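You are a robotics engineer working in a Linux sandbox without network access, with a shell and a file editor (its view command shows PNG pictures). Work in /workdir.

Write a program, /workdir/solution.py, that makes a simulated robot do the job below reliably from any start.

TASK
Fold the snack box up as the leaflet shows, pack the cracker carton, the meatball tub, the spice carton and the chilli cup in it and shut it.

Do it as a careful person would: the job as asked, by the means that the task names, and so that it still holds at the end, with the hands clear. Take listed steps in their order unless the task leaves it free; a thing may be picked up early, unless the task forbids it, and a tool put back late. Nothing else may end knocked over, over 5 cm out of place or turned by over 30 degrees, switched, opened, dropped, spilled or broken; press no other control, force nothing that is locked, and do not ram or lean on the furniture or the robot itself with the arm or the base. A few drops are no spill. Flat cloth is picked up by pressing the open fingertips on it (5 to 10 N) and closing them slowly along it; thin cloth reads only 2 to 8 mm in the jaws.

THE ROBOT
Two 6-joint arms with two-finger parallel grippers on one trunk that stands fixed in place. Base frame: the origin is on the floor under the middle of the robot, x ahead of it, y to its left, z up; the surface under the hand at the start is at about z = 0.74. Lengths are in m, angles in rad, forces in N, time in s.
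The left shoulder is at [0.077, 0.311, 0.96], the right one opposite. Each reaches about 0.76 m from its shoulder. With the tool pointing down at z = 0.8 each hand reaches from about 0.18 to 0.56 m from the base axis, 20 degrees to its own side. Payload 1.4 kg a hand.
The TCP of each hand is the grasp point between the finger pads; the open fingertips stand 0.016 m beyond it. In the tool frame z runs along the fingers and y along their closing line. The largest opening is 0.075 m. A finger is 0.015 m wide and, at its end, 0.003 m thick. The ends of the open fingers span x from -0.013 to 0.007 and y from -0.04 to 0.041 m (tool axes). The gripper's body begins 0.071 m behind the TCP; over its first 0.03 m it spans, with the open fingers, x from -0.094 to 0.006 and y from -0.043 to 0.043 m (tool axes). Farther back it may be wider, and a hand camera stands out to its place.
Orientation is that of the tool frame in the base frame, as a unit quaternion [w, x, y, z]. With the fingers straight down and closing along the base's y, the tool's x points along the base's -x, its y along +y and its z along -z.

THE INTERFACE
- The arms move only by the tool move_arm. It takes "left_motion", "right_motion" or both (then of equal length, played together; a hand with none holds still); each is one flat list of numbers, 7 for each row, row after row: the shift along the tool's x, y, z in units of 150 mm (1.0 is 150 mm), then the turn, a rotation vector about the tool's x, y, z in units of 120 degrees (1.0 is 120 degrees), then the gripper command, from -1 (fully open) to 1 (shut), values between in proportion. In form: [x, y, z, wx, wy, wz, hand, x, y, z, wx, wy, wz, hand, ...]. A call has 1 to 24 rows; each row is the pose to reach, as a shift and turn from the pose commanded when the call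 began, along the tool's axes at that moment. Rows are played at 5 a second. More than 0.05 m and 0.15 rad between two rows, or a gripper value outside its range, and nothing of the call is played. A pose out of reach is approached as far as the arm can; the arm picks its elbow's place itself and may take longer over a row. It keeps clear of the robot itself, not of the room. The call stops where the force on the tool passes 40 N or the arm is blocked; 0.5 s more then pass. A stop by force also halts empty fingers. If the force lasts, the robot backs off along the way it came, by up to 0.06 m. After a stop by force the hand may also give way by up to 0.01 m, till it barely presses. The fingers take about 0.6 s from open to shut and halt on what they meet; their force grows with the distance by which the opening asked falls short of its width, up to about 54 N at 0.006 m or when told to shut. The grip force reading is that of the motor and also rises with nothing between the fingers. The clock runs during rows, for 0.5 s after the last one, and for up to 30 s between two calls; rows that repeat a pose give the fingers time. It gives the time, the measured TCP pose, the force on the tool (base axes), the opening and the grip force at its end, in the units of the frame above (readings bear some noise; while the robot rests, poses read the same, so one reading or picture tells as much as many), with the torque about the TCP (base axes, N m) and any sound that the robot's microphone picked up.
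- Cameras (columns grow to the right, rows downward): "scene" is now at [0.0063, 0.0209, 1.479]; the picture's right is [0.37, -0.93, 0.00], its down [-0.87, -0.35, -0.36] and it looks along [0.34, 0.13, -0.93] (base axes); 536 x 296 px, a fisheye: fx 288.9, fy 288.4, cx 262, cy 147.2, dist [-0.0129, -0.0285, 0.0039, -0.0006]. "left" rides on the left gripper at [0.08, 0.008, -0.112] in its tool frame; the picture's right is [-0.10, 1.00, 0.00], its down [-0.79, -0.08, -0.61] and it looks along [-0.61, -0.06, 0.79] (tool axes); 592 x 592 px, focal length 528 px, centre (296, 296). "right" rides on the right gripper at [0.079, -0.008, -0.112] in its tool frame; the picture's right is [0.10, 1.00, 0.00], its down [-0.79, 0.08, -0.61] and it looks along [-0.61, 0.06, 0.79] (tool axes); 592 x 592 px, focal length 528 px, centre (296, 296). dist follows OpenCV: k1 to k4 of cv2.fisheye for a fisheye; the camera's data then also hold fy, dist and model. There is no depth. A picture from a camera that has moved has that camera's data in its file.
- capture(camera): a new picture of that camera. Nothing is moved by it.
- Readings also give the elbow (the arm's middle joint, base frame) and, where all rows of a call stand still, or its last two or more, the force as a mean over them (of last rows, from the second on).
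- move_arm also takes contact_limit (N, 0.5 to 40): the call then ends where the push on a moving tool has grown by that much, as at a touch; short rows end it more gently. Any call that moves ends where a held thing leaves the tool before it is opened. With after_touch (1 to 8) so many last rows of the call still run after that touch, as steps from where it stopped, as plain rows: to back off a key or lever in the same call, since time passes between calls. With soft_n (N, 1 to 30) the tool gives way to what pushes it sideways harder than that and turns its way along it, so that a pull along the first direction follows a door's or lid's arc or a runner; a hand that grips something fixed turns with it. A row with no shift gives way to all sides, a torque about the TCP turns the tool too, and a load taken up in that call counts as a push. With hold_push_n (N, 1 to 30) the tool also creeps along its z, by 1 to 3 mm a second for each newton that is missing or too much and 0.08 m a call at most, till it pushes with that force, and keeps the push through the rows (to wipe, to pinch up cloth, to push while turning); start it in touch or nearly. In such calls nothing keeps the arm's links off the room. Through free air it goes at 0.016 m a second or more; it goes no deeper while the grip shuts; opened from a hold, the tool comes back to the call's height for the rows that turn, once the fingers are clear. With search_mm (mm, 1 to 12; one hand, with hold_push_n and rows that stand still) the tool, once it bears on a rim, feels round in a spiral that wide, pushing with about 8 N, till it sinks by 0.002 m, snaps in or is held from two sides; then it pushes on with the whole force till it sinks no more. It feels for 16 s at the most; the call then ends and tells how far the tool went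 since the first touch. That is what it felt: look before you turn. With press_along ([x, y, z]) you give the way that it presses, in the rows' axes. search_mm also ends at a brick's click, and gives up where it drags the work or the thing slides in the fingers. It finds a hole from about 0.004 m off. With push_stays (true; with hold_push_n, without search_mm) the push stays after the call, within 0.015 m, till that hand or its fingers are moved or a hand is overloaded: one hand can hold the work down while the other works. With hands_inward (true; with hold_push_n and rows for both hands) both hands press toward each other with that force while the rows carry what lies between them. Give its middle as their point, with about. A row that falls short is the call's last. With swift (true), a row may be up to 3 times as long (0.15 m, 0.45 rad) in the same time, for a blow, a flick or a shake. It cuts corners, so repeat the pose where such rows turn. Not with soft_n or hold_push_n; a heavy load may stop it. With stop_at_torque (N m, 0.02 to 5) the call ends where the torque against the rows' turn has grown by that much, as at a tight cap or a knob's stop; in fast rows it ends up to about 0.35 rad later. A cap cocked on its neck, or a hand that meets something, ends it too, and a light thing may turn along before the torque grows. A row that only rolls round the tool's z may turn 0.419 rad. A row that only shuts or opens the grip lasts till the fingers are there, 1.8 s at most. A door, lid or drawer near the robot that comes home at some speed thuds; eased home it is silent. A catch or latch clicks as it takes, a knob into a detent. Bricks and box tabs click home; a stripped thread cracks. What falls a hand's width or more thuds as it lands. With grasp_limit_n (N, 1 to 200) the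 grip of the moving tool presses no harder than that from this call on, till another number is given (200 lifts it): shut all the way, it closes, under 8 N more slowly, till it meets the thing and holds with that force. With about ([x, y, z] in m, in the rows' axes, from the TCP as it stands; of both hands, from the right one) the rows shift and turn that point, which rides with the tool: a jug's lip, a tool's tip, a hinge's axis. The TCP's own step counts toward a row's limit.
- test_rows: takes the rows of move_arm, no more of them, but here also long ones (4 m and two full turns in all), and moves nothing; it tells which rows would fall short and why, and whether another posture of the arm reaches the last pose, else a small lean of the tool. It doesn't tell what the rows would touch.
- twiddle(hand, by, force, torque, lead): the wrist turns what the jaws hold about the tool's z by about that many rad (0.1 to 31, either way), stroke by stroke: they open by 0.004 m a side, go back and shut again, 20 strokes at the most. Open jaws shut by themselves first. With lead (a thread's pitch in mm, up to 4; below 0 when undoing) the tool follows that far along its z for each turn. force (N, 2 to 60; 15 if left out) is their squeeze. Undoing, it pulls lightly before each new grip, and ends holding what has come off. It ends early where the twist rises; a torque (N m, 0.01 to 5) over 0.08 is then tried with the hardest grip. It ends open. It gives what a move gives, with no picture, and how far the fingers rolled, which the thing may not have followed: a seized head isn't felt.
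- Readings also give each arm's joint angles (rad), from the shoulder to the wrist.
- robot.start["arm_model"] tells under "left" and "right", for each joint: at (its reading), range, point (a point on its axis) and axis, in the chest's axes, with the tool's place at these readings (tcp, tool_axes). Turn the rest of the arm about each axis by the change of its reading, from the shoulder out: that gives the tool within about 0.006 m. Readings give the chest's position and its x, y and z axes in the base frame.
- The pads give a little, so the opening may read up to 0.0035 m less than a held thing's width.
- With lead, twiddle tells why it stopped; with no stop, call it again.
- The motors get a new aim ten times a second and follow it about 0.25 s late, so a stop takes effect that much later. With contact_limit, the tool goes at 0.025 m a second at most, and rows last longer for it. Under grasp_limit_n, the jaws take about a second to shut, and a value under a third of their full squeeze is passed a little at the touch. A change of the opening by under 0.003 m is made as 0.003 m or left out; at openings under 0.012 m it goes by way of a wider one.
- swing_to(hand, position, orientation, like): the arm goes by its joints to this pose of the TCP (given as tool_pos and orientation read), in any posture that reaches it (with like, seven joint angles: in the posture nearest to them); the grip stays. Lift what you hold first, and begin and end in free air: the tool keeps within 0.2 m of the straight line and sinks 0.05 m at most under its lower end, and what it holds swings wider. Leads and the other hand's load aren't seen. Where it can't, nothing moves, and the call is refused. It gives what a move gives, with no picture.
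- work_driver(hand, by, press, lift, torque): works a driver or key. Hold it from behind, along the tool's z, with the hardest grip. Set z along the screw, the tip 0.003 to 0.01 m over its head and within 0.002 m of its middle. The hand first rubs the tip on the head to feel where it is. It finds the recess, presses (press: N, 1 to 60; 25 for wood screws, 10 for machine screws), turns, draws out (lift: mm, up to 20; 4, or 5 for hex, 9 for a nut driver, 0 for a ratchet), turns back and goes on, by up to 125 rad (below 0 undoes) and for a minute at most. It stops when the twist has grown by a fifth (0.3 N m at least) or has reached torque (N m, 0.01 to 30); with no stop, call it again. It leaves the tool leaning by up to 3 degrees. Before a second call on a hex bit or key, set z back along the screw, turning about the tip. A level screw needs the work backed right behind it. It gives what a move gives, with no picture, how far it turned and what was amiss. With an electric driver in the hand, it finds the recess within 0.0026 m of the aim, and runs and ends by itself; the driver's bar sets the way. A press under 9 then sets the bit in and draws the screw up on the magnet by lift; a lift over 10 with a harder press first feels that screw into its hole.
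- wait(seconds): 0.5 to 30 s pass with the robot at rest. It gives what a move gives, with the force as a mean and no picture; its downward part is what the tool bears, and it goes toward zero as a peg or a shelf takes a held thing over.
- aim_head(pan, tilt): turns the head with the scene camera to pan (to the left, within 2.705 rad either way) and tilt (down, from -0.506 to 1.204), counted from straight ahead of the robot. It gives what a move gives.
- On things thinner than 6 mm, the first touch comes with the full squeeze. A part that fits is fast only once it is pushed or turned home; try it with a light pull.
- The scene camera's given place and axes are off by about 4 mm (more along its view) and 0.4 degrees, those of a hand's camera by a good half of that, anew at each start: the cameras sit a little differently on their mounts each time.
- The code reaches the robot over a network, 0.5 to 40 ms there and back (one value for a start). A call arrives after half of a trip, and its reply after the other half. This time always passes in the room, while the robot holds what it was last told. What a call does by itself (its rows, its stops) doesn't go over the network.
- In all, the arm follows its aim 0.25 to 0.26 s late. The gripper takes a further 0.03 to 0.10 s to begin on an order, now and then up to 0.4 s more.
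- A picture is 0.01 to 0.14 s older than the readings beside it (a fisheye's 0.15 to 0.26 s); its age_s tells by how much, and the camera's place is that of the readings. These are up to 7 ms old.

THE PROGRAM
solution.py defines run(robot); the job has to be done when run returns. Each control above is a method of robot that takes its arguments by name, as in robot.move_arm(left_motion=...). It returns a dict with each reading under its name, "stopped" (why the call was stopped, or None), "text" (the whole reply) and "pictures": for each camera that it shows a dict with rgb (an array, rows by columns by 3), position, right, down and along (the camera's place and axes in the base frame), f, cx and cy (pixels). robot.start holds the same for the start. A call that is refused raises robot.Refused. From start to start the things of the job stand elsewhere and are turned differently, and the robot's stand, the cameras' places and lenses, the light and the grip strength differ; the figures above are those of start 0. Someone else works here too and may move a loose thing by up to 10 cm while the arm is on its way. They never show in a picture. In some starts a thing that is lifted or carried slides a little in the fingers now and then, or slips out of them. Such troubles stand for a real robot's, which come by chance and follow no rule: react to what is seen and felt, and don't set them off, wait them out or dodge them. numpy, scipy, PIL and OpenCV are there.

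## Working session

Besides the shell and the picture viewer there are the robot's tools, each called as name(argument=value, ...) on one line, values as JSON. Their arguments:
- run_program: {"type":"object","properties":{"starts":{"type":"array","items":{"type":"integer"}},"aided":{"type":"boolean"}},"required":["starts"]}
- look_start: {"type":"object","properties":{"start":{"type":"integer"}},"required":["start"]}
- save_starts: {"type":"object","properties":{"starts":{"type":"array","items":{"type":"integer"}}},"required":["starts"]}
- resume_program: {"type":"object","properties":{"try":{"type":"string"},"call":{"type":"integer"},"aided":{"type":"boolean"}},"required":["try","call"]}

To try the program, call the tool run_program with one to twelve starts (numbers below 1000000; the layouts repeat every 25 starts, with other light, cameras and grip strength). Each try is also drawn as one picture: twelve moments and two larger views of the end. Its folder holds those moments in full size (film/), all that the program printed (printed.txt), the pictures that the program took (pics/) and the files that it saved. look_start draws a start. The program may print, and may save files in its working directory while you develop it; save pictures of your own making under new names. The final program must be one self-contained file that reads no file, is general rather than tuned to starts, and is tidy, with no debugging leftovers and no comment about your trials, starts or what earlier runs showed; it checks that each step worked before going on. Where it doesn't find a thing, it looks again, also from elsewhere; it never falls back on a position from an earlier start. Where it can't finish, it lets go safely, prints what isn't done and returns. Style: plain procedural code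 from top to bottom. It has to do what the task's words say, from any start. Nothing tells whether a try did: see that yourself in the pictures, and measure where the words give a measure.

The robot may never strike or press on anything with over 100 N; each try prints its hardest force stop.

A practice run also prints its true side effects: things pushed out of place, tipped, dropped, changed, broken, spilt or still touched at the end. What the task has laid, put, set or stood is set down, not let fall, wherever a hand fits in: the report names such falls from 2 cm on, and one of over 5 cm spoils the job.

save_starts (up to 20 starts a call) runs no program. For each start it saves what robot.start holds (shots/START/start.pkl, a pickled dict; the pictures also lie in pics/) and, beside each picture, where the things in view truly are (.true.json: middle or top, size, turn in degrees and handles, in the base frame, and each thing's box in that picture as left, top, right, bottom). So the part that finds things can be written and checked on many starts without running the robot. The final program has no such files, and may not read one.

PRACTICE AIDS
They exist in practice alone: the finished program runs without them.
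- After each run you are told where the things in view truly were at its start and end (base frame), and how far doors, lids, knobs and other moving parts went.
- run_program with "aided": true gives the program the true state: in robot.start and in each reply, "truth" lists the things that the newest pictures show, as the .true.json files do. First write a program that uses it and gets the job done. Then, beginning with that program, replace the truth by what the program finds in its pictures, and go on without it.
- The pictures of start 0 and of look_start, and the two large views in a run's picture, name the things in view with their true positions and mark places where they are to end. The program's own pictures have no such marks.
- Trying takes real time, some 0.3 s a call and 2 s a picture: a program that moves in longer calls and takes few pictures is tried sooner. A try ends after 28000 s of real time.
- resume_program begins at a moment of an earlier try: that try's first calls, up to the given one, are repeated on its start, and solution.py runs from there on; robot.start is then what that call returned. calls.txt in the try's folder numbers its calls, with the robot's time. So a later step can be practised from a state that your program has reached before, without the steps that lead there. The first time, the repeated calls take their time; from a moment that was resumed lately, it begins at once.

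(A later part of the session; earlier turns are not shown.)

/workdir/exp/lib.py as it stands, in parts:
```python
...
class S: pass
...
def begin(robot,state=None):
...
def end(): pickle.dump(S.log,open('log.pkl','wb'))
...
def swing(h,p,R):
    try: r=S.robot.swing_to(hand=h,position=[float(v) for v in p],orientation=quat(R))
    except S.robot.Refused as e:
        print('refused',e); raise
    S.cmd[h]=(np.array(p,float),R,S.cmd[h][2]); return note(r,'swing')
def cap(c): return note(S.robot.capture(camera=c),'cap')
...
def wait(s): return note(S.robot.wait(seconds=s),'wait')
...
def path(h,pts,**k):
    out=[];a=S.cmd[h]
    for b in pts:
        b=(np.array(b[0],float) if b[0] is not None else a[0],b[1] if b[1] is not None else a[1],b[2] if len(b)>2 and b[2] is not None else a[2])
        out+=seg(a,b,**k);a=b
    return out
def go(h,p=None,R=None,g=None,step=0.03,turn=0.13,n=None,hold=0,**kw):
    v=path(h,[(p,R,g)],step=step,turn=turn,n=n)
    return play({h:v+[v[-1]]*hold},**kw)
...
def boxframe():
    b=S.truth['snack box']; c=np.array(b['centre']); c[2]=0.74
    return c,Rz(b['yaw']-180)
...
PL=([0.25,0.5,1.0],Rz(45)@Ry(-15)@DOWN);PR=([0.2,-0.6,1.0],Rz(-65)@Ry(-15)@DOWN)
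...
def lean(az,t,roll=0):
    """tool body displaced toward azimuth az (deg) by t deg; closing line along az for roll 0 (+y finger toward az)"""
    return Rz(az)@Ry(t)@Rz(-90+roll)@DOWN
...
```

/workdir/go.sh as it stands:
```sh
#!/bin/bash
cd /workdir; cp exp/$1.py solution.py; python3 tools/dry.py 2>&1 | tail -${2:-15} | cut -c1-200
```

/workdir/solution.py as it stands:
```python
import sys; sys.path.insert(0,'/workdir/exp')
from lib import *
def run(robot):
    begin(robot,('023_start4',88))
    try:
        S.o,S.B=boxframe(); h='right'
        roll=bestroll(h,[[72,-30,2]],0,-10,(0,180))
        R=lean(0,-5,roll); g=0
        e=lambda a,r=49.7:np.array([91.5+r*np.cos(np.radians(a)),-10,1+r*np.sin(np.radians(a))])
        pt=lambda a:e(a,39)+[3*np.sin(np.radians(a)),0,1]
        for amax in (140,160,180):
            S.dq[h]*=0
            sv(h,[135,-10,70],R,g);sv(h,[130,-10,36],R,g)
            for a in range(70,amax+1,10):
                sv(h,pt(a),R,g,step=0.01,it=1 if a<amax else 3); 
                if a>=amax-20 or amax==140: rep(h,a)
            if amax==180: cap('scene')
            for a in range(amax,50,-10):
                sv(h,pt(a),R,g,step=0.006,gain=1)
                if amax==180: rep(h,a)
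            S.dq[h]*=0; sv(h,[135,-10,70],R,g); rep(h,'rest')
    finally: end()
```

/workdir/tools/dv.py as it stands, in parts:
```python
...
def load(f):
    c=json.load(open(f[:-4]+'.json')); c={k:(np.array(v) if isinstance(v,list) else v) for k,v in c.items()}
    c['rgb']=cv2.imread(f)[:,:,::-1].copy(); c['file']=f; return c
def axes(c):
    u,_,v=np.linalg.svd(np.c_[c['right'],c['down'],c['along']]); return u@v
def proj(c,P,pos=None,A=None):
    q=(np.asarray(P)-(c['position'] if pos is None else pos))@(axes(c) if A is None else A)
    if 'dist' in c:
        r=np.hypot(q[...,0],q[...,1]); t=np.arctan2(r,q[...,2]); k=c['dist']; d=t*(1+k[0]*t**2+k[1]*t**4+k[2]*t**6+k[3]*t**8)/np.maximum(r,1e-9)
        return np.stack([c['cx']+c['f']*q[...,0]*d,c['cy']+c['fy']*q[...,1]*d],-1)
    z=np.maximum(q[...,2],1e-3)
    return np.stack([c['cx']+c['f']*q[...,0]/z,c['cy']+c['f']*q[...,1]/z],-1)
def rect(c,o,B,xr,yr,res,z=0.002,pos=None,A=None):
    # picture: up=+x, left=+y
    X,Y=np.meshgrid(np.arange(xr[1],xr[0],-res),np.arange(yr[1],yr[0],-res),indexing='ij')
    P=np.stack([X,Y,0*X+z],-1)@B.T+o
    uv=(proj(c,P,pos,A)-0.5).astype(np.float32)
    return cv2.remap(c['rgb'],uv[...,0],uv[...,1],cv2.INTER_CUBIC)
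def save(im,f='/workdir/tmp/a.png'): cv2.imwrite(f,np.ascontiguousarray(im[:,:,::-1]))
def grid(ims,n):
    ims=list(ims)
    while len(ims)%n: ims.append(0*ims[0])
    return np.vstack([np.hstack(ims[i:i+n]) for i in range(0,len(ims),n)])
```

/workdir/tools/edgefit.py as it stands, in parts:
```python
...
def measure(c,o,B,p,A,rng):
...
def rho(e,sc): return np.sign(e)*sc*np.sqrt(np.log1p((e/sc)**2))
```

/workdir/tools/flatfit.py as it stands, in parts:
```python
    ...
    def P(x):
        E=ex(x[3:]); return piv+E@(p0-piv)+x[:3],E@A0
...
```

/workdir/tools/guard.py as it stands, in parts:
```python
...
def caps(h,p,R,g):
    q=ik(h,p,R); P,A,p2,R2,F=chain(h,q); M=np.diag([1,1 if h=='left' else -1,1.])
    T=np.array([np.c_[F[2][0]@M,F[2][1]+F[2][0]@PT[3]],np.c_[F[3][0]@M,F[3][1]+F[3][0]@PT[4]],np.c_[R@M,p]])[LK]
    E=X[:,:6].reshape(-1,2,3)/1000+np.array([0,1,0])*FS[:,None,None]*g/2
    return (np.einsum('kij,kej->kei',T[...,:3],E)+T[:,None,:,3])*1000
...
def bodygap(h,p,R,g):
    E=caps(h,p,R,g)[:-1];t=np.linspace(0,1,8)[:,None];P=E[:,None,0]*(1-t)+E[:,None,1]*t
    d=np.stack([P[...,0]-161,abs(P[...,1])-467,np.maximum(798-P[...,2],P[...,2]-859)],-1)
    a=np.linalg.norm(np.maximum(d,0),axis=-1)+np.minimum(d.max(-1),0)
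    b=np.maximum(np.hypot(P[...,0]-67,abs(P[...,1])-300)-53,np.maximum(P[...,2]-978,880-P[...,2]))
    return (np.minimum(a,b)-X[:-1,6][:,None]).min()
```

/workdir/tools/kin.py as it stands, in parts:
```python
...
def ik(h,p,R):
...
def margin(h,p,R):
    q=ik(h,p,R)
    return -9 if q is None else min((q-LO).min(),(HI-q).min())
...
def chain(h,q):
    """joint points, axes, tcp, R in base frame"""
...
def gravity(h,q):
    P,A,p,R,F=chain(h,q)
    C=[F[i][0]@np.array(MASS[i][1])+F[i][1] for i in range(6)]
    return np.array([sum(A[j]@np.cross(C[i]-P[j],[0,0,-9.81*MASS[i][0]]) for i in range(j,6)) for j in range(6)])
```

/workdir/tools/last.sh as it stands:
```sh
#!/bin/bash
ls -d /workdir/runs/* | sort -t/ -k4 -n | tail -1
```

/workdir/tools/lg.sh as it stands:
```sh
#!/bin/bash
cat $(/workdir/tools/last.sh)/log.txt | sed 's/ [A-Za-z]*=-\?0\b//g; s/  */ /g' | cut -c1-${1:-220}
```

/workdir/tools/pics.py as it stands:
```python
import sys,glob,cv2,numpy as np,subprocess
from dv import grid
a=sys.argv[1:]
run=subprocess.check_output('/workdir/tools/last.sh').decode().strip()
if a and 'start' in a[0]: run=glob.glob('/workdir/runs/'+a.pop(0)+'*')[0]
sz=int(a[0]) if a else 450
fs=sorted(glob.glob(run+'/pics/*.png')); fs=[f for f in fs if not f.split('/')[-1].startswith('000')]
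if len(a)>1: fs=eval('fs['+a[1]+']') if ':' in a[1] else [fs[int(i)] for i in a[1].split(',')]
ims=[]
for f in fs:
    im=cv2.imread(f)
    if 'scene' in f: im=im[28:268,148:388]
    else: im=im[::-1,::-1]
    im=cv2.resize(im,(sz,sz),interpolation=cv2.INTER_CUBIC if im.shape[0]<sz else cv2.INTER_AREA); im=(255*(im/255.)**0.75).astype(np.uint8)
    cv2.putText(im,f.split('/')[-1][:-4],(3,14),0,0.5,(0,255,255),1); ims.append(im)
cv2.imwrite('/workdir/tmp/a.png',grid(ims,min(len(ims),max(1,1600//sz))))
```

```bash
cd /workdir
cat > tools/lay2.py <<'EOF'
from dv import *
ims=[]
for s in range(25):
    c=load(f'/workdir/shots/{s}/pics/000_scene.png')
    im=rect(c,np.array([0,0,0.74]),np.eye(3),(0.0,0.95),(-0.8,0.6),0.0044)
    for x in (0.2,0.4,0.6): cv2.line(im,(0,int((0.95-x)/0.0044)),(12,int((0.95-x)/0.0044)),(255,0,0))
    for y in (0.3,-0.3): cv2.circle(im,(int((0.6-y)/0.0044),int(0.89/0.0044)),3,(255,0,0)); cv2.circle(im,(int((0.6-y)/0.0044),int(0.89/0.0044)),int(0.49/0.0044),(0,255,0))
    cv2.putText(im,str(s),(3,14),0,0.5,(255,255,0),1); ims.append(im)
save(grid(ims,5))
EOF
cd tools; python3 lay2.py; cd ..; python3 - <<'EOF'
import json
for s in range(25):
    T={}
    for c in ['scene','left','right']:
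        for t in json.load(open(f'shots/{s}/pics/000_{c}.true.json'))['things']: T[t['name']]=t
    print(s,*[(T[n]['centre'][:2],T[n]['yaw']) if n in T else None for n in ('snack box','goods board','snack box leaflet')])
EOF
```

```text
0 ([0.38, -0.217], 157.0) ([0.437, 0.133], 27.0) None
1 ([0.396, -0.327], -175.0) ([0.494, 0.11], 101.0) None
2 ([0.458, -0.087], -168.0) ([0.497, 0.321], -153.0) None
3 ([0.348, -0.163], -177.0) ([0.486, 0.178], -99.0) None
4 ([0.392, -0.187], -180.0) ([0.426, 0.173], 144.0) None
5 ([0.527, -0.183], 151.0) None None
6 ([0.338, -0.075], -160.0) ([0.447, 0.265], 5.0) None
7 ([0.42, -0.213], -171.0) ([0.538, 0.188], 98.0) None
8 ([0.458, -0.253], -170.0) ([0.529, 0.123], 70.0) None
9 ([0.341, -0.143], -165.0) ([0.464, 0.249], 178.0) None
10 ([0.435, -0.17], 175.0) None None
11 ([0.398, -0.169], 176.0) ([0.483, 0.171], -114.0) None
12 ([0.384, -0.107], 177.0) None None
13 ([0.393, -0.144], -154.0) None None
14 ([0.461, -0.065], -166.0) ([0.482, 0.217], 76.0) None
15 ([0.413, -0.307], 157.0) None None
16 ([0.37, -0.137], 173.0) ([0.449, 0.182], -83.0) None
17 ([0.393, -0.135], 160.0) ([0.467, 0.209], 150.0) None
18 ([0.496, -0.228], 167.0) None None
19 ([0.282, -0.237], 164.0) None ([0.668, -0.288], -81.0)
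20 ([0.371, -0.254], -177.0) None None
21 ([0.438, -0.221], 169.0) None None
22 ([0.485, -0.117], 167.0) None None
23 ([0.412, -0.288], 179.0) ([0.468, 0.081], 2.0) None
24 ([0.42, -0.139], -168.0) ([0.43, 0.192], 93.0) None
```

View /workdir/tmp/a.png

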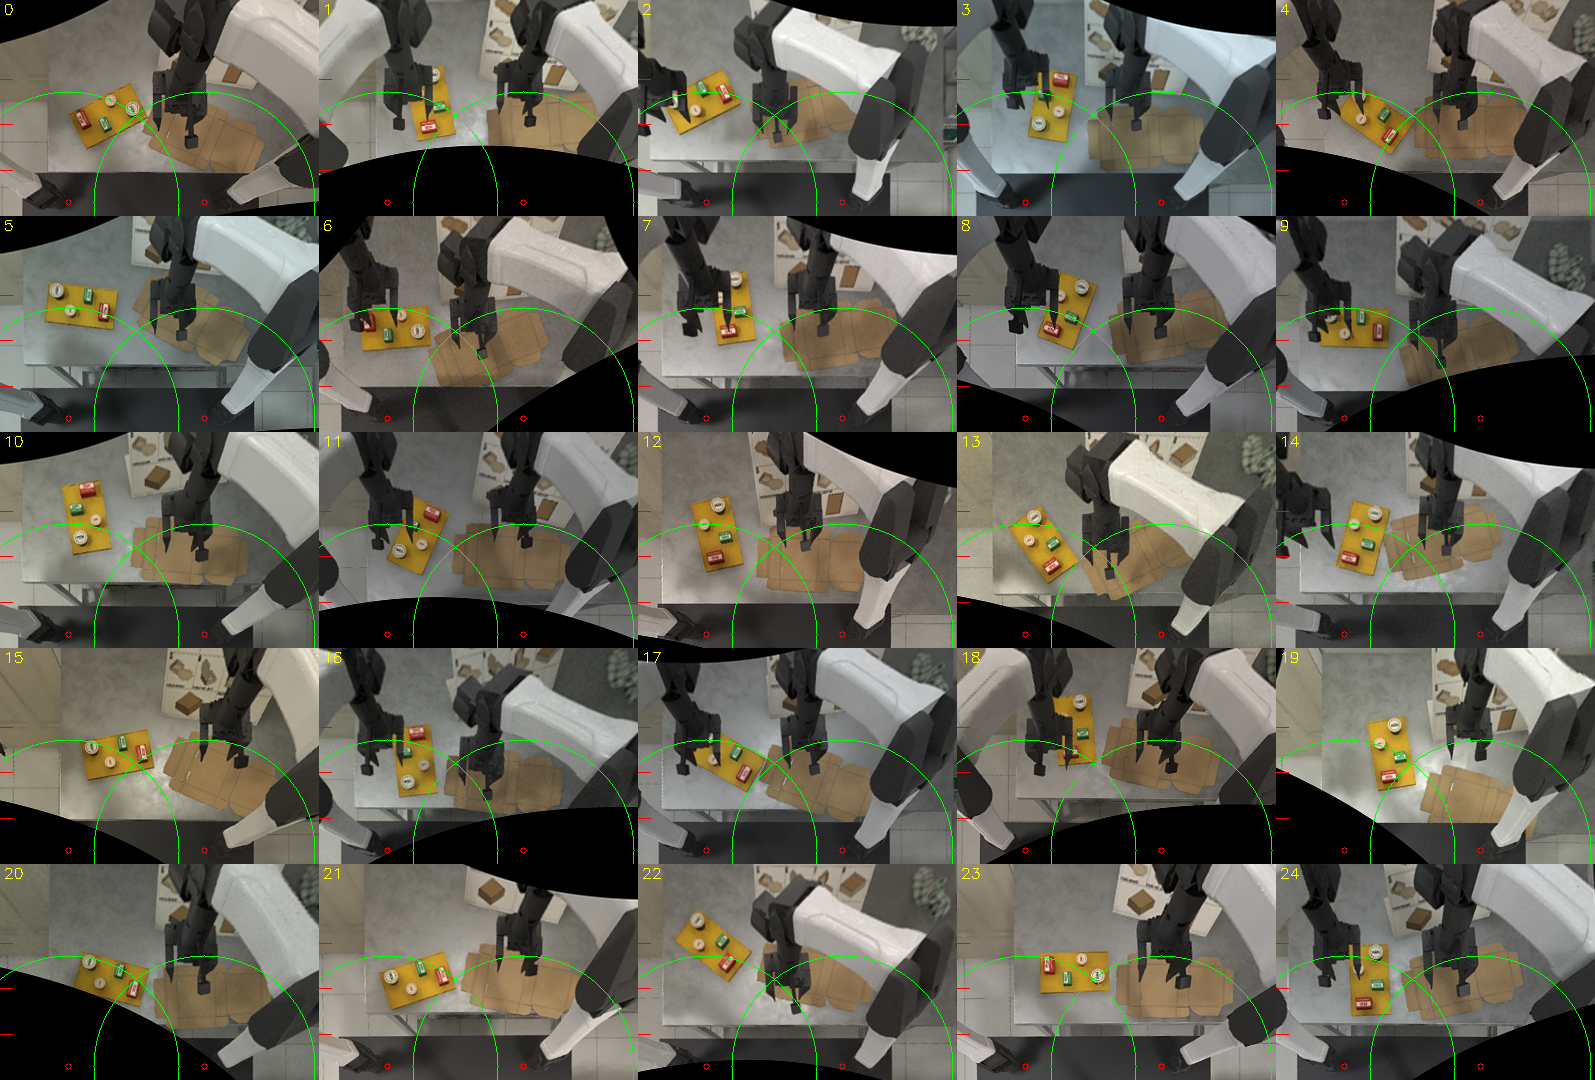

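```bash
cd /workdir
cat tools/cal2.py tools/edgefit.py; python3 -c "
import pickle,numpy as np
np.set_printoptions(precision=2,suppress=True,linewidth=200)
C=pickle.load(open('tmp/cal4.pkl','rb'))
for h,x in C.items(): print(h,np.degrees(x[:6]),x[6:12],x[12:15]*1000,np.degrees(x[15:18]),x[18:21]*1000)"
```

```text
from edgefit import *
data=pickle.load(open('tmp/cal.pkl','rb')); o=np.array([0.3916,-0.1868,0.74]);B=Rz(0.2)
out={}
for h in('right','left'):
    V=[]
    for hh,f,e,p,A,q,n in data:
        if hh!=h: continue
        c=load(f); R=mat(e[h+'_orientation']); R=R; tcp=np.array(e[h+'_tool_pos'])
        j=np.array(e[h+'_joint angles'])[[0,1,3,4,5,6]]; P,AX,p2,R2,_=chain(h,j)
        V.append(dict(c=c,j=j,P=P,AX=AX,R=R,tcp=tcp,tau=gravity(h,j),p=p,A=A,good=q>0.85 and n>200,e=e,A0=axes(c),d=p2-tcp))
    def model(x,v):
        dq=x[:6]+v['tau']*x[6:12]*0.01; p=v['c']['position'].copy();A=v['A0']
        E=ex(v['R']@x[15:18]); p=p+v['R']@x[12:15]; A=E@A
        for i in range(5,-1,-1):
            E=ex(v['AX'][i]*dq[i]); p=v['P'][i]+E@(p-v['P'][i]); A=E@A
        return p+x[18:21],A
    sig=np.array([.03]*6+[1]*6+[.003]*3+[.004]*3+[.005]*3)
    def r0(x):
        r=[]
        for v in V:
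            if v['good']: p,A=model(x,v); r+=[*((p-v['p'])/.004),*(rv(A@v['A'].T)/.015)]
        return np.r_[rho(np.array(r),1),x/sig]
    x=least_squares(r0,np.zeros(21),x_scale=sig).x
    for rng in(16,10,6,5):
        for v in V: v['m']=measure(v['c'],o,B,*model(x,v),rng)
        def r1(x): return np.r_[np.concatenate([rho(((proj(v['c'],v['m'][0],*model(x,v))-v['m'][1])*v['m'][2]).sum(1),2) for v in V])*.2,x/sig]
        x=least_squares(r1,x,x_scale=sig).x
    print(h,'off',np.degrees(x[:6]),'k',x[6:12],'cam',x[12:15]*1000,np.degrees(x[15:18]),'base',x[18:]*1000); out[h]=x
    for v in V:
        p0,A0=model(x,v); piv=p0+A0@np.array([0,0,.137]); y=np.zeros(6)
        def P(y): E=ex(y[3:]); return piv+E@(p0-piv)+y[:3],E@A0
        for rng in (8,4):
            m=measure(v['c'],o,B,*P(y),rng)
            def r2(y): return np.r_[rho(((proj(v['c'],m[0],*P(y))-m[1])*m[2]).sum(1),1),y[:3]/.003,y[3:]/.01]
            e0=r2(0*y)[:-6]; y=least_squares(r2,y).x
        e=r2(y)[:-6]
        print(v['c']['file'][-13:-4],len(e),f'{np.median(abs(e0)):.2f} {np.median(abs(e)):.2f}',(y[:3]*1000).round(1),np.degrees(y[3:]).round(2),v['tau'][1:].round(1))
pickle.dump(out,open('tmp/cal4.pkl','wb'))
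from flatfit import *
def segs():
    pts=HALF+[(-x,y) for x,y in HALF[::-1]]
    pts=[p for i,p in enumerate(pts) if p!=pts[i-1]]
    E=[(a,b) for a,b in zip(pts,pts[1:]+pts[:1]) if not (abs(a[0])<88 and abs(b[0])<88 and a[0]==b[0] and -140<a[1]<-130)]
    E=[(a,b) for a,b in E if not (a[1]==b[1] and a[1] in(137,-133.3))]
    for s in(1,-1):
        for a,b in [((95.5,137),(130.3,137)),((130,-133.3),(95,-133.3)),((32,76.4),(69,76.4))[::-1],((69,72),(32,72))[::-1],((32,72),(32,76.4))[::-1],((69,76.4),(69,72))[::-1]]:
            E.append((a,b) if s==1 else((-b[0],b[1]),(-a[0],a[1])))
    P=[];N=[]
    for a,b in E:
        a=np.array(a,float);b=np.array(b,float);l=np.linalg.norm(b-a)
        if l<4: continue
        n=max(1,int((l-3)/2.5)); d=(b-a)/l
        for t in (np.arange(n)+.5)/n: P.append(a+d*(1.5+t*(l-3)));N.append([-d[1],d[0]])
    P=np.array(P)/1000;return np.c_[P,np.full(len(P),.002)],np.c_[N,np.zeros(len(P))]
MP,MN=segs()
def measure(c,o,B,p,A,rng):
    im=cv2.GaussianBlur(c['rgb'].astype(np.float32),(0,0),0.8); f=im[...,0]-im[...,2]; dark=(cv2.GaussianBlur(im.max(2),(0,0),2)<75)
    dark=cv2.dilate(cv2.morphologyEx(dark.astype(np.uint8),cv2.MORPH_OPEN,np.ones((7,7))),np.ones((15,15)))
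    P=MP@B.T+o; uv=proj(c,P,p,A); n=proj(c,P+MN@B.T*1e-3,p,A)-uv; t=proj(c,P+np.cross([0,0,1],MN@B.T)*1e-3,p,A)-uv
    t/=np.linalg.norm(t,axis=1,keepdims=True)+1e-12; m=np.c_[-t[:,1],t[:,0]]; m*=np.sign((m*n).sum(1))[:,None]
    ok=(uv.min(1)>rng+3)&(uv.max(1)<589-rng)&((P-p)@A[:,2]>0.05); P,uv,m,t=P[ok],uv[ok],m[ok],t[ok]
    ok=dark[uv[:,1].astype(int),uv[:,0].astype(int)]==0; P,uv,m,t=P[ok],uv[ok],m[ok],t[ok]
    s=np.arange(-rng-1,rng+1.1,.5); q=uv[:,None]+m[:,None]*s[None,:,None]-.5
    v=sum(map_coordinates(f,[q[...,1]+k*t[:,1:],q[...,0]+k*t[:,:1]],order=1) for k in(-1.5,0,1.5))/3
    g=v[:,:-2]-v[:,2:]; i=np.clip(g.argmax(1),1,g.shape[1]-2); r=np.arange(len(g)); a,b,d=g[r,i-1],g[r,i],g[r,i+1]
    off=s[1:-1][i]+.5*np.clip(.5*(a-d)/np.minimum(a-2*b+d,-1e-3),-1,1); ok=b>6
    return P[ok],(uv+m*off[:,None])[ok],m[ok]
def rho(e,sc): return np.sign(e)*sc*np.sqrt(np.log1p((e/sc)**2))
right [-0.24 -1.39  1.01  2.91 -0.85  0.54] [0.   0.12 0.04 1.58 2.73 0.8 ] [ 0.05 -0.1   3.37] [-0.07  0.02  0.03] [17.28 -2.16 -2.98]
left [-0.93  0.14 -0.52  2.71 -2.57  0.27] [-0.    0.11 -0.05  1.19  0.17  0.23] [-2.   -1.31 -0.76] [-0.25  0.13  0.01] [7.46 2.1  0.41]
```

```bash
cd /workdir; cat > exp/e12.py <<'EOF'
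import sys; sys.path.insert(0,'/workdir/exp')
from lib import *
from guard import *
def run(robot):
    begin(robot,('009_start4',4)); rng=np.random.default_rng(3)
    try:
        S.o,S.B=boxframe()
        for h,N,park in (('right',45,PR),('left',35,PL)):
            s=1 if h=='left' else -1; V=[]
            while len(V)<N:
                R=lean(rng.uniform(0,360),rng.uniform(0,50),rng.uniform(0,360))
                t=S.o+np.array([rng.choice([-1,1])*rng.uniform(.04,.11),rng.choice([0.11,-0.12,-0.25] if h=='right' else [0.11,0.1,-0.1])+rng.normal(0,.015),0])
                al=R@np.array([-0.61,-0.06*s,0.79])
                if al[2]>-0.6: continue
                c=t-al*rng.uniform(0.17,0.27); p=c-R@np.array([0.08,0.008*s,-0.112])
                if p[2]<0.80 or c[2]<0.83 or margin(h,p,R)<0.1 or bodygap(h,p,R,0.075)<20: continue
                E=caps(h,p,R,0.075)
                if E[:9,:,2].min()<785 or E[:12,:,0].max()>585: continue
                V.append((p,R,ik(h,p,R)))
            q=ik(h,*S.cmd[h][:2])
            while V:
                i=int(np.argmin([np.linalg.norm(v[2]-q) for v in V])); p,R,q1=V.pop(i)
                try: swing(h,p,R)
                except robot.Refused: continue
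                q=q1; wait(0.5); cap(h)
            swing(h,*park)
        cap('scene')
    finally: end()
EOF
./go.sh e12 8
```

```text
(no output)
```

resume_program(try="runs/009_start4", call=4, aided=true)

```text
start 4: the program ran to its end; ended at 174 s after 243 calls; force stops 0; side effects: none; picture: runs/025_start4/film.png
truly, at the start (base frame, m): snack box middle [0.392, -0.187, 0.741], turned -180.0 degrees; cracker carton middle [0.344, 0.103, 0.761], turned 144.0 degrees; snack box inside top [0.392, -0.189, 0.743], turned -180.0 degrees; meatball tub middle [0.513, 0.233, 0.762], turned 144.0 degrees; spice carton middle [0.437, 0.128, 0.76], turned 144.0 degrees; chilli cup middle [0.414, 0.225, 0.761], turned 144.0 degrees; snack box right front ear middle [0.275, -0.08, 0.741], turned to -0.0 degrees (shut 90.0, open 0.0); snack box right side middle [0.275, -0.187, 0.741], turned to 0.0 degrees (shut 90.0, open 0.0); goods board middle [0.426, 0.173, 0.746], turned 144.0 degrees; snack box front wall middle [0.391, -0.081, 0.741], turned to -0.0 degrees (shut 90.0, open 0.0); snack box wall top middle [0.391, -0.053, 0.741], turned to -0.0 degrees (shut 90.0, open 0.0); snack box inner wall middle [0.391, -0.025, 0.741], turned to -0.0 degrees (shut 90.0, open 0.0); snack box right back ear middle [0.276, -0.293, 0.741], turned to 0.0 degrees (shut 90.0, open 0.0); snack box back wall middle [0.392, -0.293, 0.741], turned to -0.0 degrees (shut 90.0, open 0.0); snack box left front ear middle [0.507, -0.079, 0.741], turned to -0.0 degrees (shut 90.0, open 0.0); snack box left side middle [0.508, -0.186, 0.741], turned to 0.0 degrees (shut 90.0, open 0.0)
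truly, at the end (base frame, m): snack box middle [0.392, -0.187, 0.741], turned -180.0 degrees; cracker carton middle [0.344, 0.103, 0.761], turned 144.0 degrees; snack box inside top [0.392, -0.189, 0.743], turned -180.0 degrees; meatball tub middle [0.513, 0.233, 0.762], turned 144.0 degrees; spice carton middle [0.437, 0.128, 0.76], turned 144.0 degrees; chilli cup middle [0.414, 0.225, 0.761], turned 144.0 degrees; snack box right lid wing middle [0.287, -0.398, 0.741], turned to 0.0 degrees (shut 90.0, open 0.0); snack box lid flap middle [0.393, -0.491, 0.741], turned to 0.0 degrees (shut 90.0, open 0.0); snack box lid middle [0.392, -0.394, 0.741], turned to 0.0 degrees (shut 90.0, open 0.0); snack box right back ear middle [0.276, -0.293, 0.741], turned to 0.0 degrees (shut 90.0, open 0.0); snack box left lid wing middle [0.498, -0.397, 0.741], turned to 0.0 degrees (shut 90.0, open 0.0); snack box back wall middle [0.392, -0.293, 0.741], turned to -0.0 degrees (shut 90.0, open 0.0); goods board middle [0.426, 0.173, 0.746], turned 144.0 degrees
truly, parts that move: snack box right front ear turns from 90 (shut) to 0 (open) degrees: -0 at the start, -0 to -0 on the way, -0 at the end; snack box right side turns from 90 (shut) to 0 (open) degrees: 0 at the start, 0 to 0 on the way, 0 at the end; snack box front wall turns from 90 (shut) to 0 (open) degrees: -0 at the start, -0 to -0 on the way, -0 at the end; snack box wall top turns from 90 (shut) to 0 (open) degrees: -0 at the start, -0 to -0 on the way, -0 at the end; snack box inner wall turns from 90 (shut) to 0 (open) degrees: -0 at the start, -0 to -0 on the way, -0 at the end; snack box right back ear turns from 90 (shut) to 0 (open) degrees: 0 at the start, 0 to 0 on the way, 0 at the end; snack box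 back wall turns from 90 (shut) to 0 (open) degrees: -0 at the start, -0 to -0 on the way, -0 at the end; snack box left front ear turns from 90 (shut) to 0 (open) degrees: -0 at the start, -0 to -0 on the way, -0 at the end
```

```bash
cd /workdir; tools/lg.sh 200 | head; cd tools; python3 pics.py 200 0:80:2; cat cal1.py
```

```text
from flatfit import *
run=sys.argv[1]
L=pickle.load(open(f'runs/{run}/log.pkl','rb'))
b=L[-1]['alltruth']['snack box']; o=np.array(b['centre']);o[2]=.74;B=Rz(b['yaw']-180)
out=[]
for h in ('right','left'):
    fs=sorted(glob.glob(f'runs/{run}/pics/*_{h}.png'))[1:]
    es=[L[i-1] for i,e in enumerate(L) if e['kind']=='cap' and h in e['cams']]
    for f,e in zip(fs,es):
        c=load(f)
        try: p,A,q,n=fit(c,o,B)
        except Exception as x: continue
        E=A@axes(c).T; R=mat(e[h+'_orientation']); tcp=np.array(e[h+'_tool_pos'])
        dt=p+E@(tcp-c['position'])-tcp; j=np.array(e[h+'_joint angles'])[[0,1,3,4,5,6]]
        out.append((h,f,e,p,A,q,n))
        if q>0.8 and n>150: print(f[-13:-4],f'{q:.2f}',n,'tcp',(dt*1000).round(1),'w base',np.degrees(rv(E)).round(1),'w tool',np.degrees(R.T@rv(E)).round(1),j.round(2))
pickle.dump(out,open('tmp/cal.pkl','wb'))
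```

View /workdir/tmp/a.png

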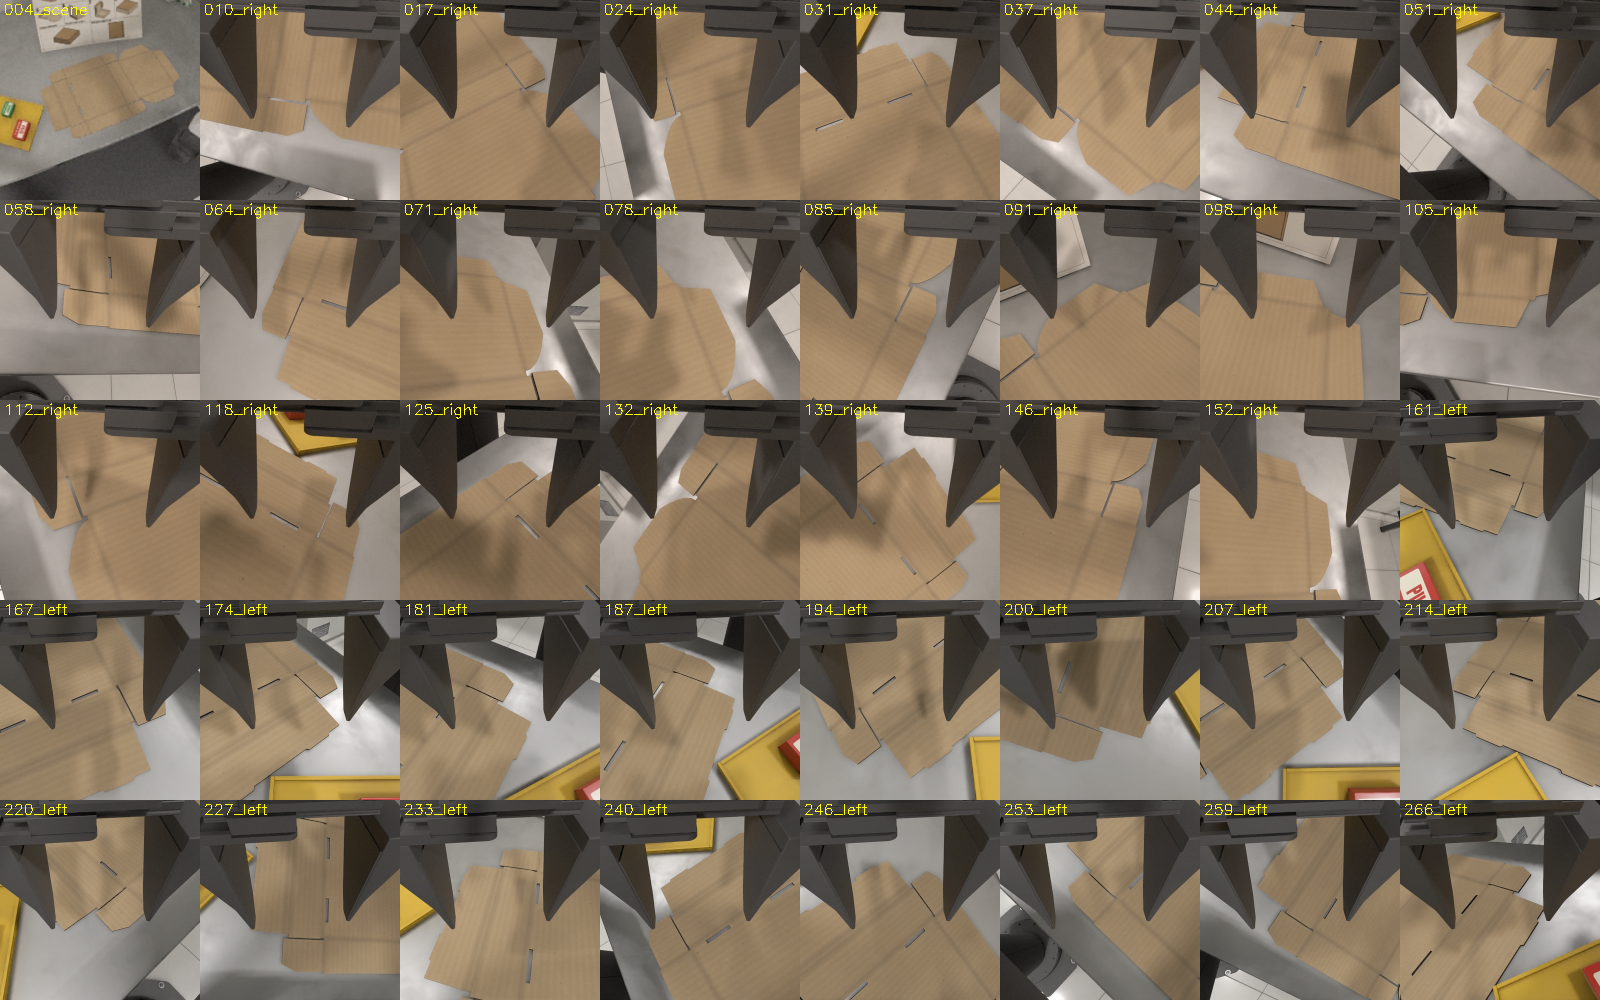

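```bash
cd /workdir; cat > tools/cal3.py <<'EOF'
from edgefit import *
sys.path.insert(0,'/workdir/exp')
CAL=pickle.load(open('tmp/cal4.pkl','rb')); o=np.array([0.3916,-0.1868,0.74]);B=Rz(0.2)
run='025_start4';L=pickle.load(open(f'runs/{run}/log.pkl','rb')); out=[]
for h in ('right','left'):
    fs=sorted(glob.glob(f'runs/{run}/pics/*_{h}.png'))[1:]
    es=[L[i-1] for i,e in enumerate(L) if e['kind']=='cap' and h in e['cams']]; x=CAL[h]
    for f,e in zip(fs,es):
        c=load(f);R=mat(e[h+'_orientation']); tcp=np.array(e[h+'_tool_pos']); q=ik(h,tcp,R); P,AX,_,_,_=chain(h,q)
        dq=x[:6]+gravity(h,q)*x[6:12]*0.01; p0=c['position']+R@x[12:15];A0=ex(R@x[15:18])@axes(c)
        for i in range(5,-1,-1): E=ex(AX[i]*dq[i]); p0=P[i]+E@(p0-P[i]); A0=E@A0
        p0=p0+x[18:21]; piv=p0+A0@np.array([0,0,.2]); y=np.zeros(6)
        def Pz(y): E=ex(y[3:]); return piv+E@(p0-piv)+y[:3],E@A0
        for rng,sc in ((24,5),(14,3),(8,1),(4,.5)):
            m=measure(c,o,B,*Pz(y),rng)
            def r2(y): return np.r_[rho(((proj(c,m[0],*Pz(y))-m[1])*m[2]).sum(1),sc),y[:3]/.01,y[3:]/.04]
            y=least_squares(r2,y,x_scale=.01).x
        p,A=Pz(y); r=((proj(c,m[0],p,A)-m[1])*m[2]).sum(1); k=abs(r)<1.5
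        out.append(dict(h=h,f=f,c={a:b for a,b in c.items() if a!='rgb'},q=q,R=R,tcp=tcp,p=p,A=A,m=[a[k] for a in m],good=k.mean(),e=e))
        print(f[-13:-10],len(r),'%.2f %.2f'%(k.mean(),r[k].std()),end=' | ')
pickle.dump(out,open('tmp/views.pkl','wb'))
EOF
python3 tools/cal3.py
cat > tools/cal5.py <<'EOF'
from edgefit import *
V=pickle.load(open('tmp/views.pkl','rb'))
def tw(a,p,c): return np.r_[np.cross(a,c-p),a]
def prep(v):
    c=v['c'];m=v['m'];p,A=v['p'],v['A']
    f=lambda y:((proj(c,m[0],p+y[:3],ex(y[3:])@A)-m[1])*m[2]).sum(1)
    J=np.stack([(f(np.eye(6)[i]*1e-5)-f(np.zeros(6)))/1e-5 for i in range(6)],1)
    C=np.linalg.inv(J.T@J/1.5**2+np.eye(6))+np.diag([.0003]*3+[.001]*3)**2
    v['W']=np.linalg.cholesky(np.linalg.inv(C)).T
    E=A@axes(c).T; v['y']=np.r_[p-c['position']-0.5*np.cross(rv(E),p-c['position']),rv(E)]
def basis(v,names):
    h=v['h'];q=v['q'];P,AX,tcp,R,F=chain(h,q);c=v['c']['position'];T=[tw(AX[i],P[i],c) for i in range(6)];tau=gravity(h,q);I=np.eye(3)
    D=dict(off=[t*.03 for t in T],flex=[t*a*.02 for t,a in zip(T[1:],tau[1:])],lash=[t*np.tanh(a/.05)*.01 for t,a in zip(T[1:],tau[1:])],
     scale=[t*a*.02 for t,a in zip(T,q-[0,.7,1.4,.8,1.57,0])],sin=[t*f(a)*.02 for t,a in zip(T,q) for f in(np.sin,np.cos)],sin2=[t*f(2*a)*.01 for t,a in zip(T,q) for f in(np.sin,np.cos)],
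     bt=[np.r_[e,0,0,0]*.01 for e in I],br=[tw(e,P[0],c)*.02 for e in I],ct=[np.r_[R@e,0,0,0]*.003 for e in I],cr=[tw(R@e,c,c)*.005 for e in I],tr=[tw(R@e,tcp,c)*.04 for e in I],
     ln=[np.r_[P[2]-P[1],0,0,0]*.01,np.r_[P[3]-P[2],0,0,0]*.01],
     twist=[tw(F[i][0]@e,P[i+1],c)*.01 for i in range(5) for e in I])
    return np.array(sum([D[n] for n in names],[])).T,[(n,len(D[n])) for n in names]
V=[v for v in V if v['good']>.8 and len(v['m'][0])>50]
for v in V: prep(v)
def fit(h,names,show=False):
    U=[v for v in V if v['h']==h];Bs=[basis(v,names)[0] for v in U];A=[v['W']@b for v,b in zip(U,Bs)];Y=[v['W']@v['y'] for v in U]
    w=np.ones(len(U))
    for _ in range(5):
        x=np.linalg.solve(sum(k*a.T@a for a,k in zip(A,w))+np.eye(A[0].shape[1]),sum(k*a.T@y for a,y,k in zip(A,Y,w)))
        chi=np.array([np.sqrt(np.mean((a@x-y)**2)) for a,y in zip(A,Y)]); w=1/(1+(chi/2/np.median(chi))**2)
    E=np.array([v['y']-b@x for v,b in zip(U,Bs)]); Et=np.array([e[:3]+np.cross(e[3:],v['tcp']-v['c']['position']) for e,v in zip(E,U)])
    print(h[0],len(U),' '.join(names),'| chi %.2f'%np.median(chi),'tcp mm',(np.median(abs(Et),0)*1480).round(1),'deg',(np.degrees(np.median(abs(E[:,3:]),0))*1.48).round(2))
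    if show:
        i=0
        for n,k in basis(U[0],names)[1]: print('    ',n,x[i:i+k].round(2)); i+=k
    return U,E,x
if __name__=='__main__':
  for h in('right','left'):
    for n in ('off','off bt','off flex','off flex bt','off flex lash','off flex lash bt','off flex scale','off flex sin','off flex sin sin2','off flex br bt','off flex twist','off flex twist bt br ln','off flex lash sin sin2 twist bt br ln'): fit(h,n.split()+['ct','cr'])
EOF
python3 tools/cal5.py
```

```text
010 115 0.68 0.69 | 014 142 0.82 0.56 | 017 85 0.68 0.56 | 020 92 0.77 0.67 | 024 52 0.98 0.33 | 027 53 0.94 0.36 | 031 139 0.98 0.20 | 034 129 0.97 0.19 | 037 119 0.76 0.62 | 041 108 0.79 0.61 | 044 193 0.97 0.48 | 047 135 1.00 0.34 | 051 157 1.00 0.33 | 054 153 0.99 0.33 | 058 118 1.00 0.32 | 061 191 1.00 0.33 | 064 130 0.99 0.20 | 068 114 0.71 0.55 | 071 110 0.82 0.44 | 075 77 0.90 0.36 | 078 91 0.89 0.52 | 081 99 0.90 0.41 | 085 91 0.86 0.38 | 088 133 0.85 0.47 | 091 93 0.67 0.36 | 095 114 0.94 0.40 | 098 82 0.98 0.30 | 102 83 0.65 0.66 | 105 77 0.86 0.39 | 108 96 0.98 0.35 | 112 57 0.79 0.73 | 115 147 0.99 0.20 | 118 137 0.99 0.27 | 122 152 0.85 0.51 | 125 90 0.99 0.23 | 129 135 0.98 0.21 | 132 101 0.84 0.54 | 135 59 1.00 0.62 | 139 179 0.96 0.68 | 142 138 0.99 0.38 | 146 87 0.64 0.67 | 149 69 0.74 0.64 | 152 115 0.82 0.46 | 156 169 0.98 0.33 | /16 158 0.99 0.23 | /16 136 0.98 0.24 | /17 131 0.99 0.23 | /17 144 1.00 0.23 | /17 122 1.00 0.22 | /18 109 0.99 0.18 | /18 111 0.99 0.23 | /18 159 0.99 0.21 | /19 105 1.00 0.26 | /19 147 0.98 0.24 | /19 113 0.97 0.22 | /20 83 0.99 0.25 | /20 135 0.99 0.28 | /20 177 1.00 0.55 | /21 140 1.00 0.22 | /21 172 0.99 0.23 | /21 90 0.99 0.28 | /22 79 1.00 0.19 | /22 123 0.99 0.30 | /22 170 0.98 0.35 | /23 111 0.98 0.26 | /23 167 0.89 0.47 | /23 144 0.99 0.31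 | /24 154 0.98 0.21 | /24 124 0.98 0.25 | /24 145 0.99 0.23 | /24 155 0.97 0.25 | /25 124 1.00 0.35 | /25 121 0.99 0.32 | /25 174 0.99 0.29 | /26 108 1.00 0.27 | /26 204 0.99 0.27 | /26 162 0.99 0.21 | /27 107 1.00 0.12 | r 32 off ct cr | chi 9.75 tcp mm [6.1 7.  4.8] deg [1.64 1.49 0.45]
r 32 off bt ct cr | chi 5.70 tcp mm [3.3 3.6 5.6] deg [1.45 1.33 0.31]
r 32 off flex ct cr | chi 8.90 tcp mm [5.2 7.6 5.6] deg [2.08 1.38 0.33]
r 32 off flex bt ct cr | chi 5.80 tcp mm [3.5 3.2 5.5] deg [1.43 1.2  0.33]
r 32 off flex lash ct cr | chi 9.08 tcp mm [5.  7.2 5.2] deg [1.71 1.35 0.33]
r 32 off flex lash bt ct cr | chi 5.68 tcp mm [3.1 3.6 5.5] deg [1.33 1.07 0.34]
r 32 off flex scale ct cr | chi 7.15 tcp mm [4.2 3.6 5.4] deg [1.46 1.27 0.65]
r 32 off flex sin ct cr | chi 6.88 tcp mm [3.3 4.1 6.1] deg [1.47 1.22 0.67]
r 32 off flex sin sin2 ct cr | chi 6.42 tcp mm [3.4 4.1 5.2] deg [1.35 0.95 0.68]
r 32 off flex br bt ct cr | chi 5.41 tcp mm [3.4 3.4 5.1] deg [1.34 1.16 0.4 ]
r 32 off flex twist ct cr | chi 8.93 tcp mm [5.3 7.5 6.2] deg [1.83 1.23 0.36]
r 32 off flex twist bt br ln ct cr | chi 5.75 tcp mm [3.2 3.7 5.1] deg [1.21 0.99 0.26]
r 32 off flex lash sin sin2 twist bt br ln ct cr | chi 4.70 tcp mm [2.5 3.  4.8] deg [1.1  0.92 0.35]
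l 34 off ct cr | chi 4.04 tcp mm [2.3 1.9 3.8] deg [0.74 1.06 0.52]
l 34 off bt ct cr | chi 4.76 tcp mm [2.2 1.9 3.7] deg [0.66 0.74 0.61]
l 34 off flex ct cr | chi 4.31 tcp mm [2.  2.  3.4] deg [0.69 1.1  0.54]
l 34 off flex bt ct cr | chi 4.25 tcp mm [2.2 1.9 3.7] deg [0.56 0.78 0.61]
l 34 off flex lash ct cr | chi 4.49 tcp mm [2.3 2.1 3.4] deg [0.64 1.03 0.59]
l 34 off flex lash bt ct cr | chi 4.04 tcp mm [2.  2.1 3.8] deg [0.81 0.8  0.66]
l 34 off flex scale ct cr | chi 4.33 tcp mm [1.9 2.3 3.3] deg [0.68 0.91 0.6 ]
l 34 off flex sin ct cr | chi 4.12 tcp mm [2.3 1.9 3.3] deg [0.7  0.72 0.51]
l 34 off flex sin sin2 ct cr | chi 4.30 tcp mm [2.3 1.9 3.2] deg [0.72 0.7  0.48]
l 34 off flex br bt ct cr | chi 4.25 tcp mm [2.1 1.8 4.4] deg [0.65 0.61 0.62]
l 34 off flex twist ct cr | chi 4.01 tcp mm [2.1 1.6 3.1] deg [0.75 0.89 0.54]
l 34 off flex twist bt br ln ct cr | chi 3.58 tcp mm [2.2 1.8 2.9] deg [0.83 0.72 0.61]
l 34 off flex lash sin sin2 twist bt br ln ct cr | chi 3.20 tcp mm [1.8 1.7 3.5] deg [0.68 0.57 0.39]
```

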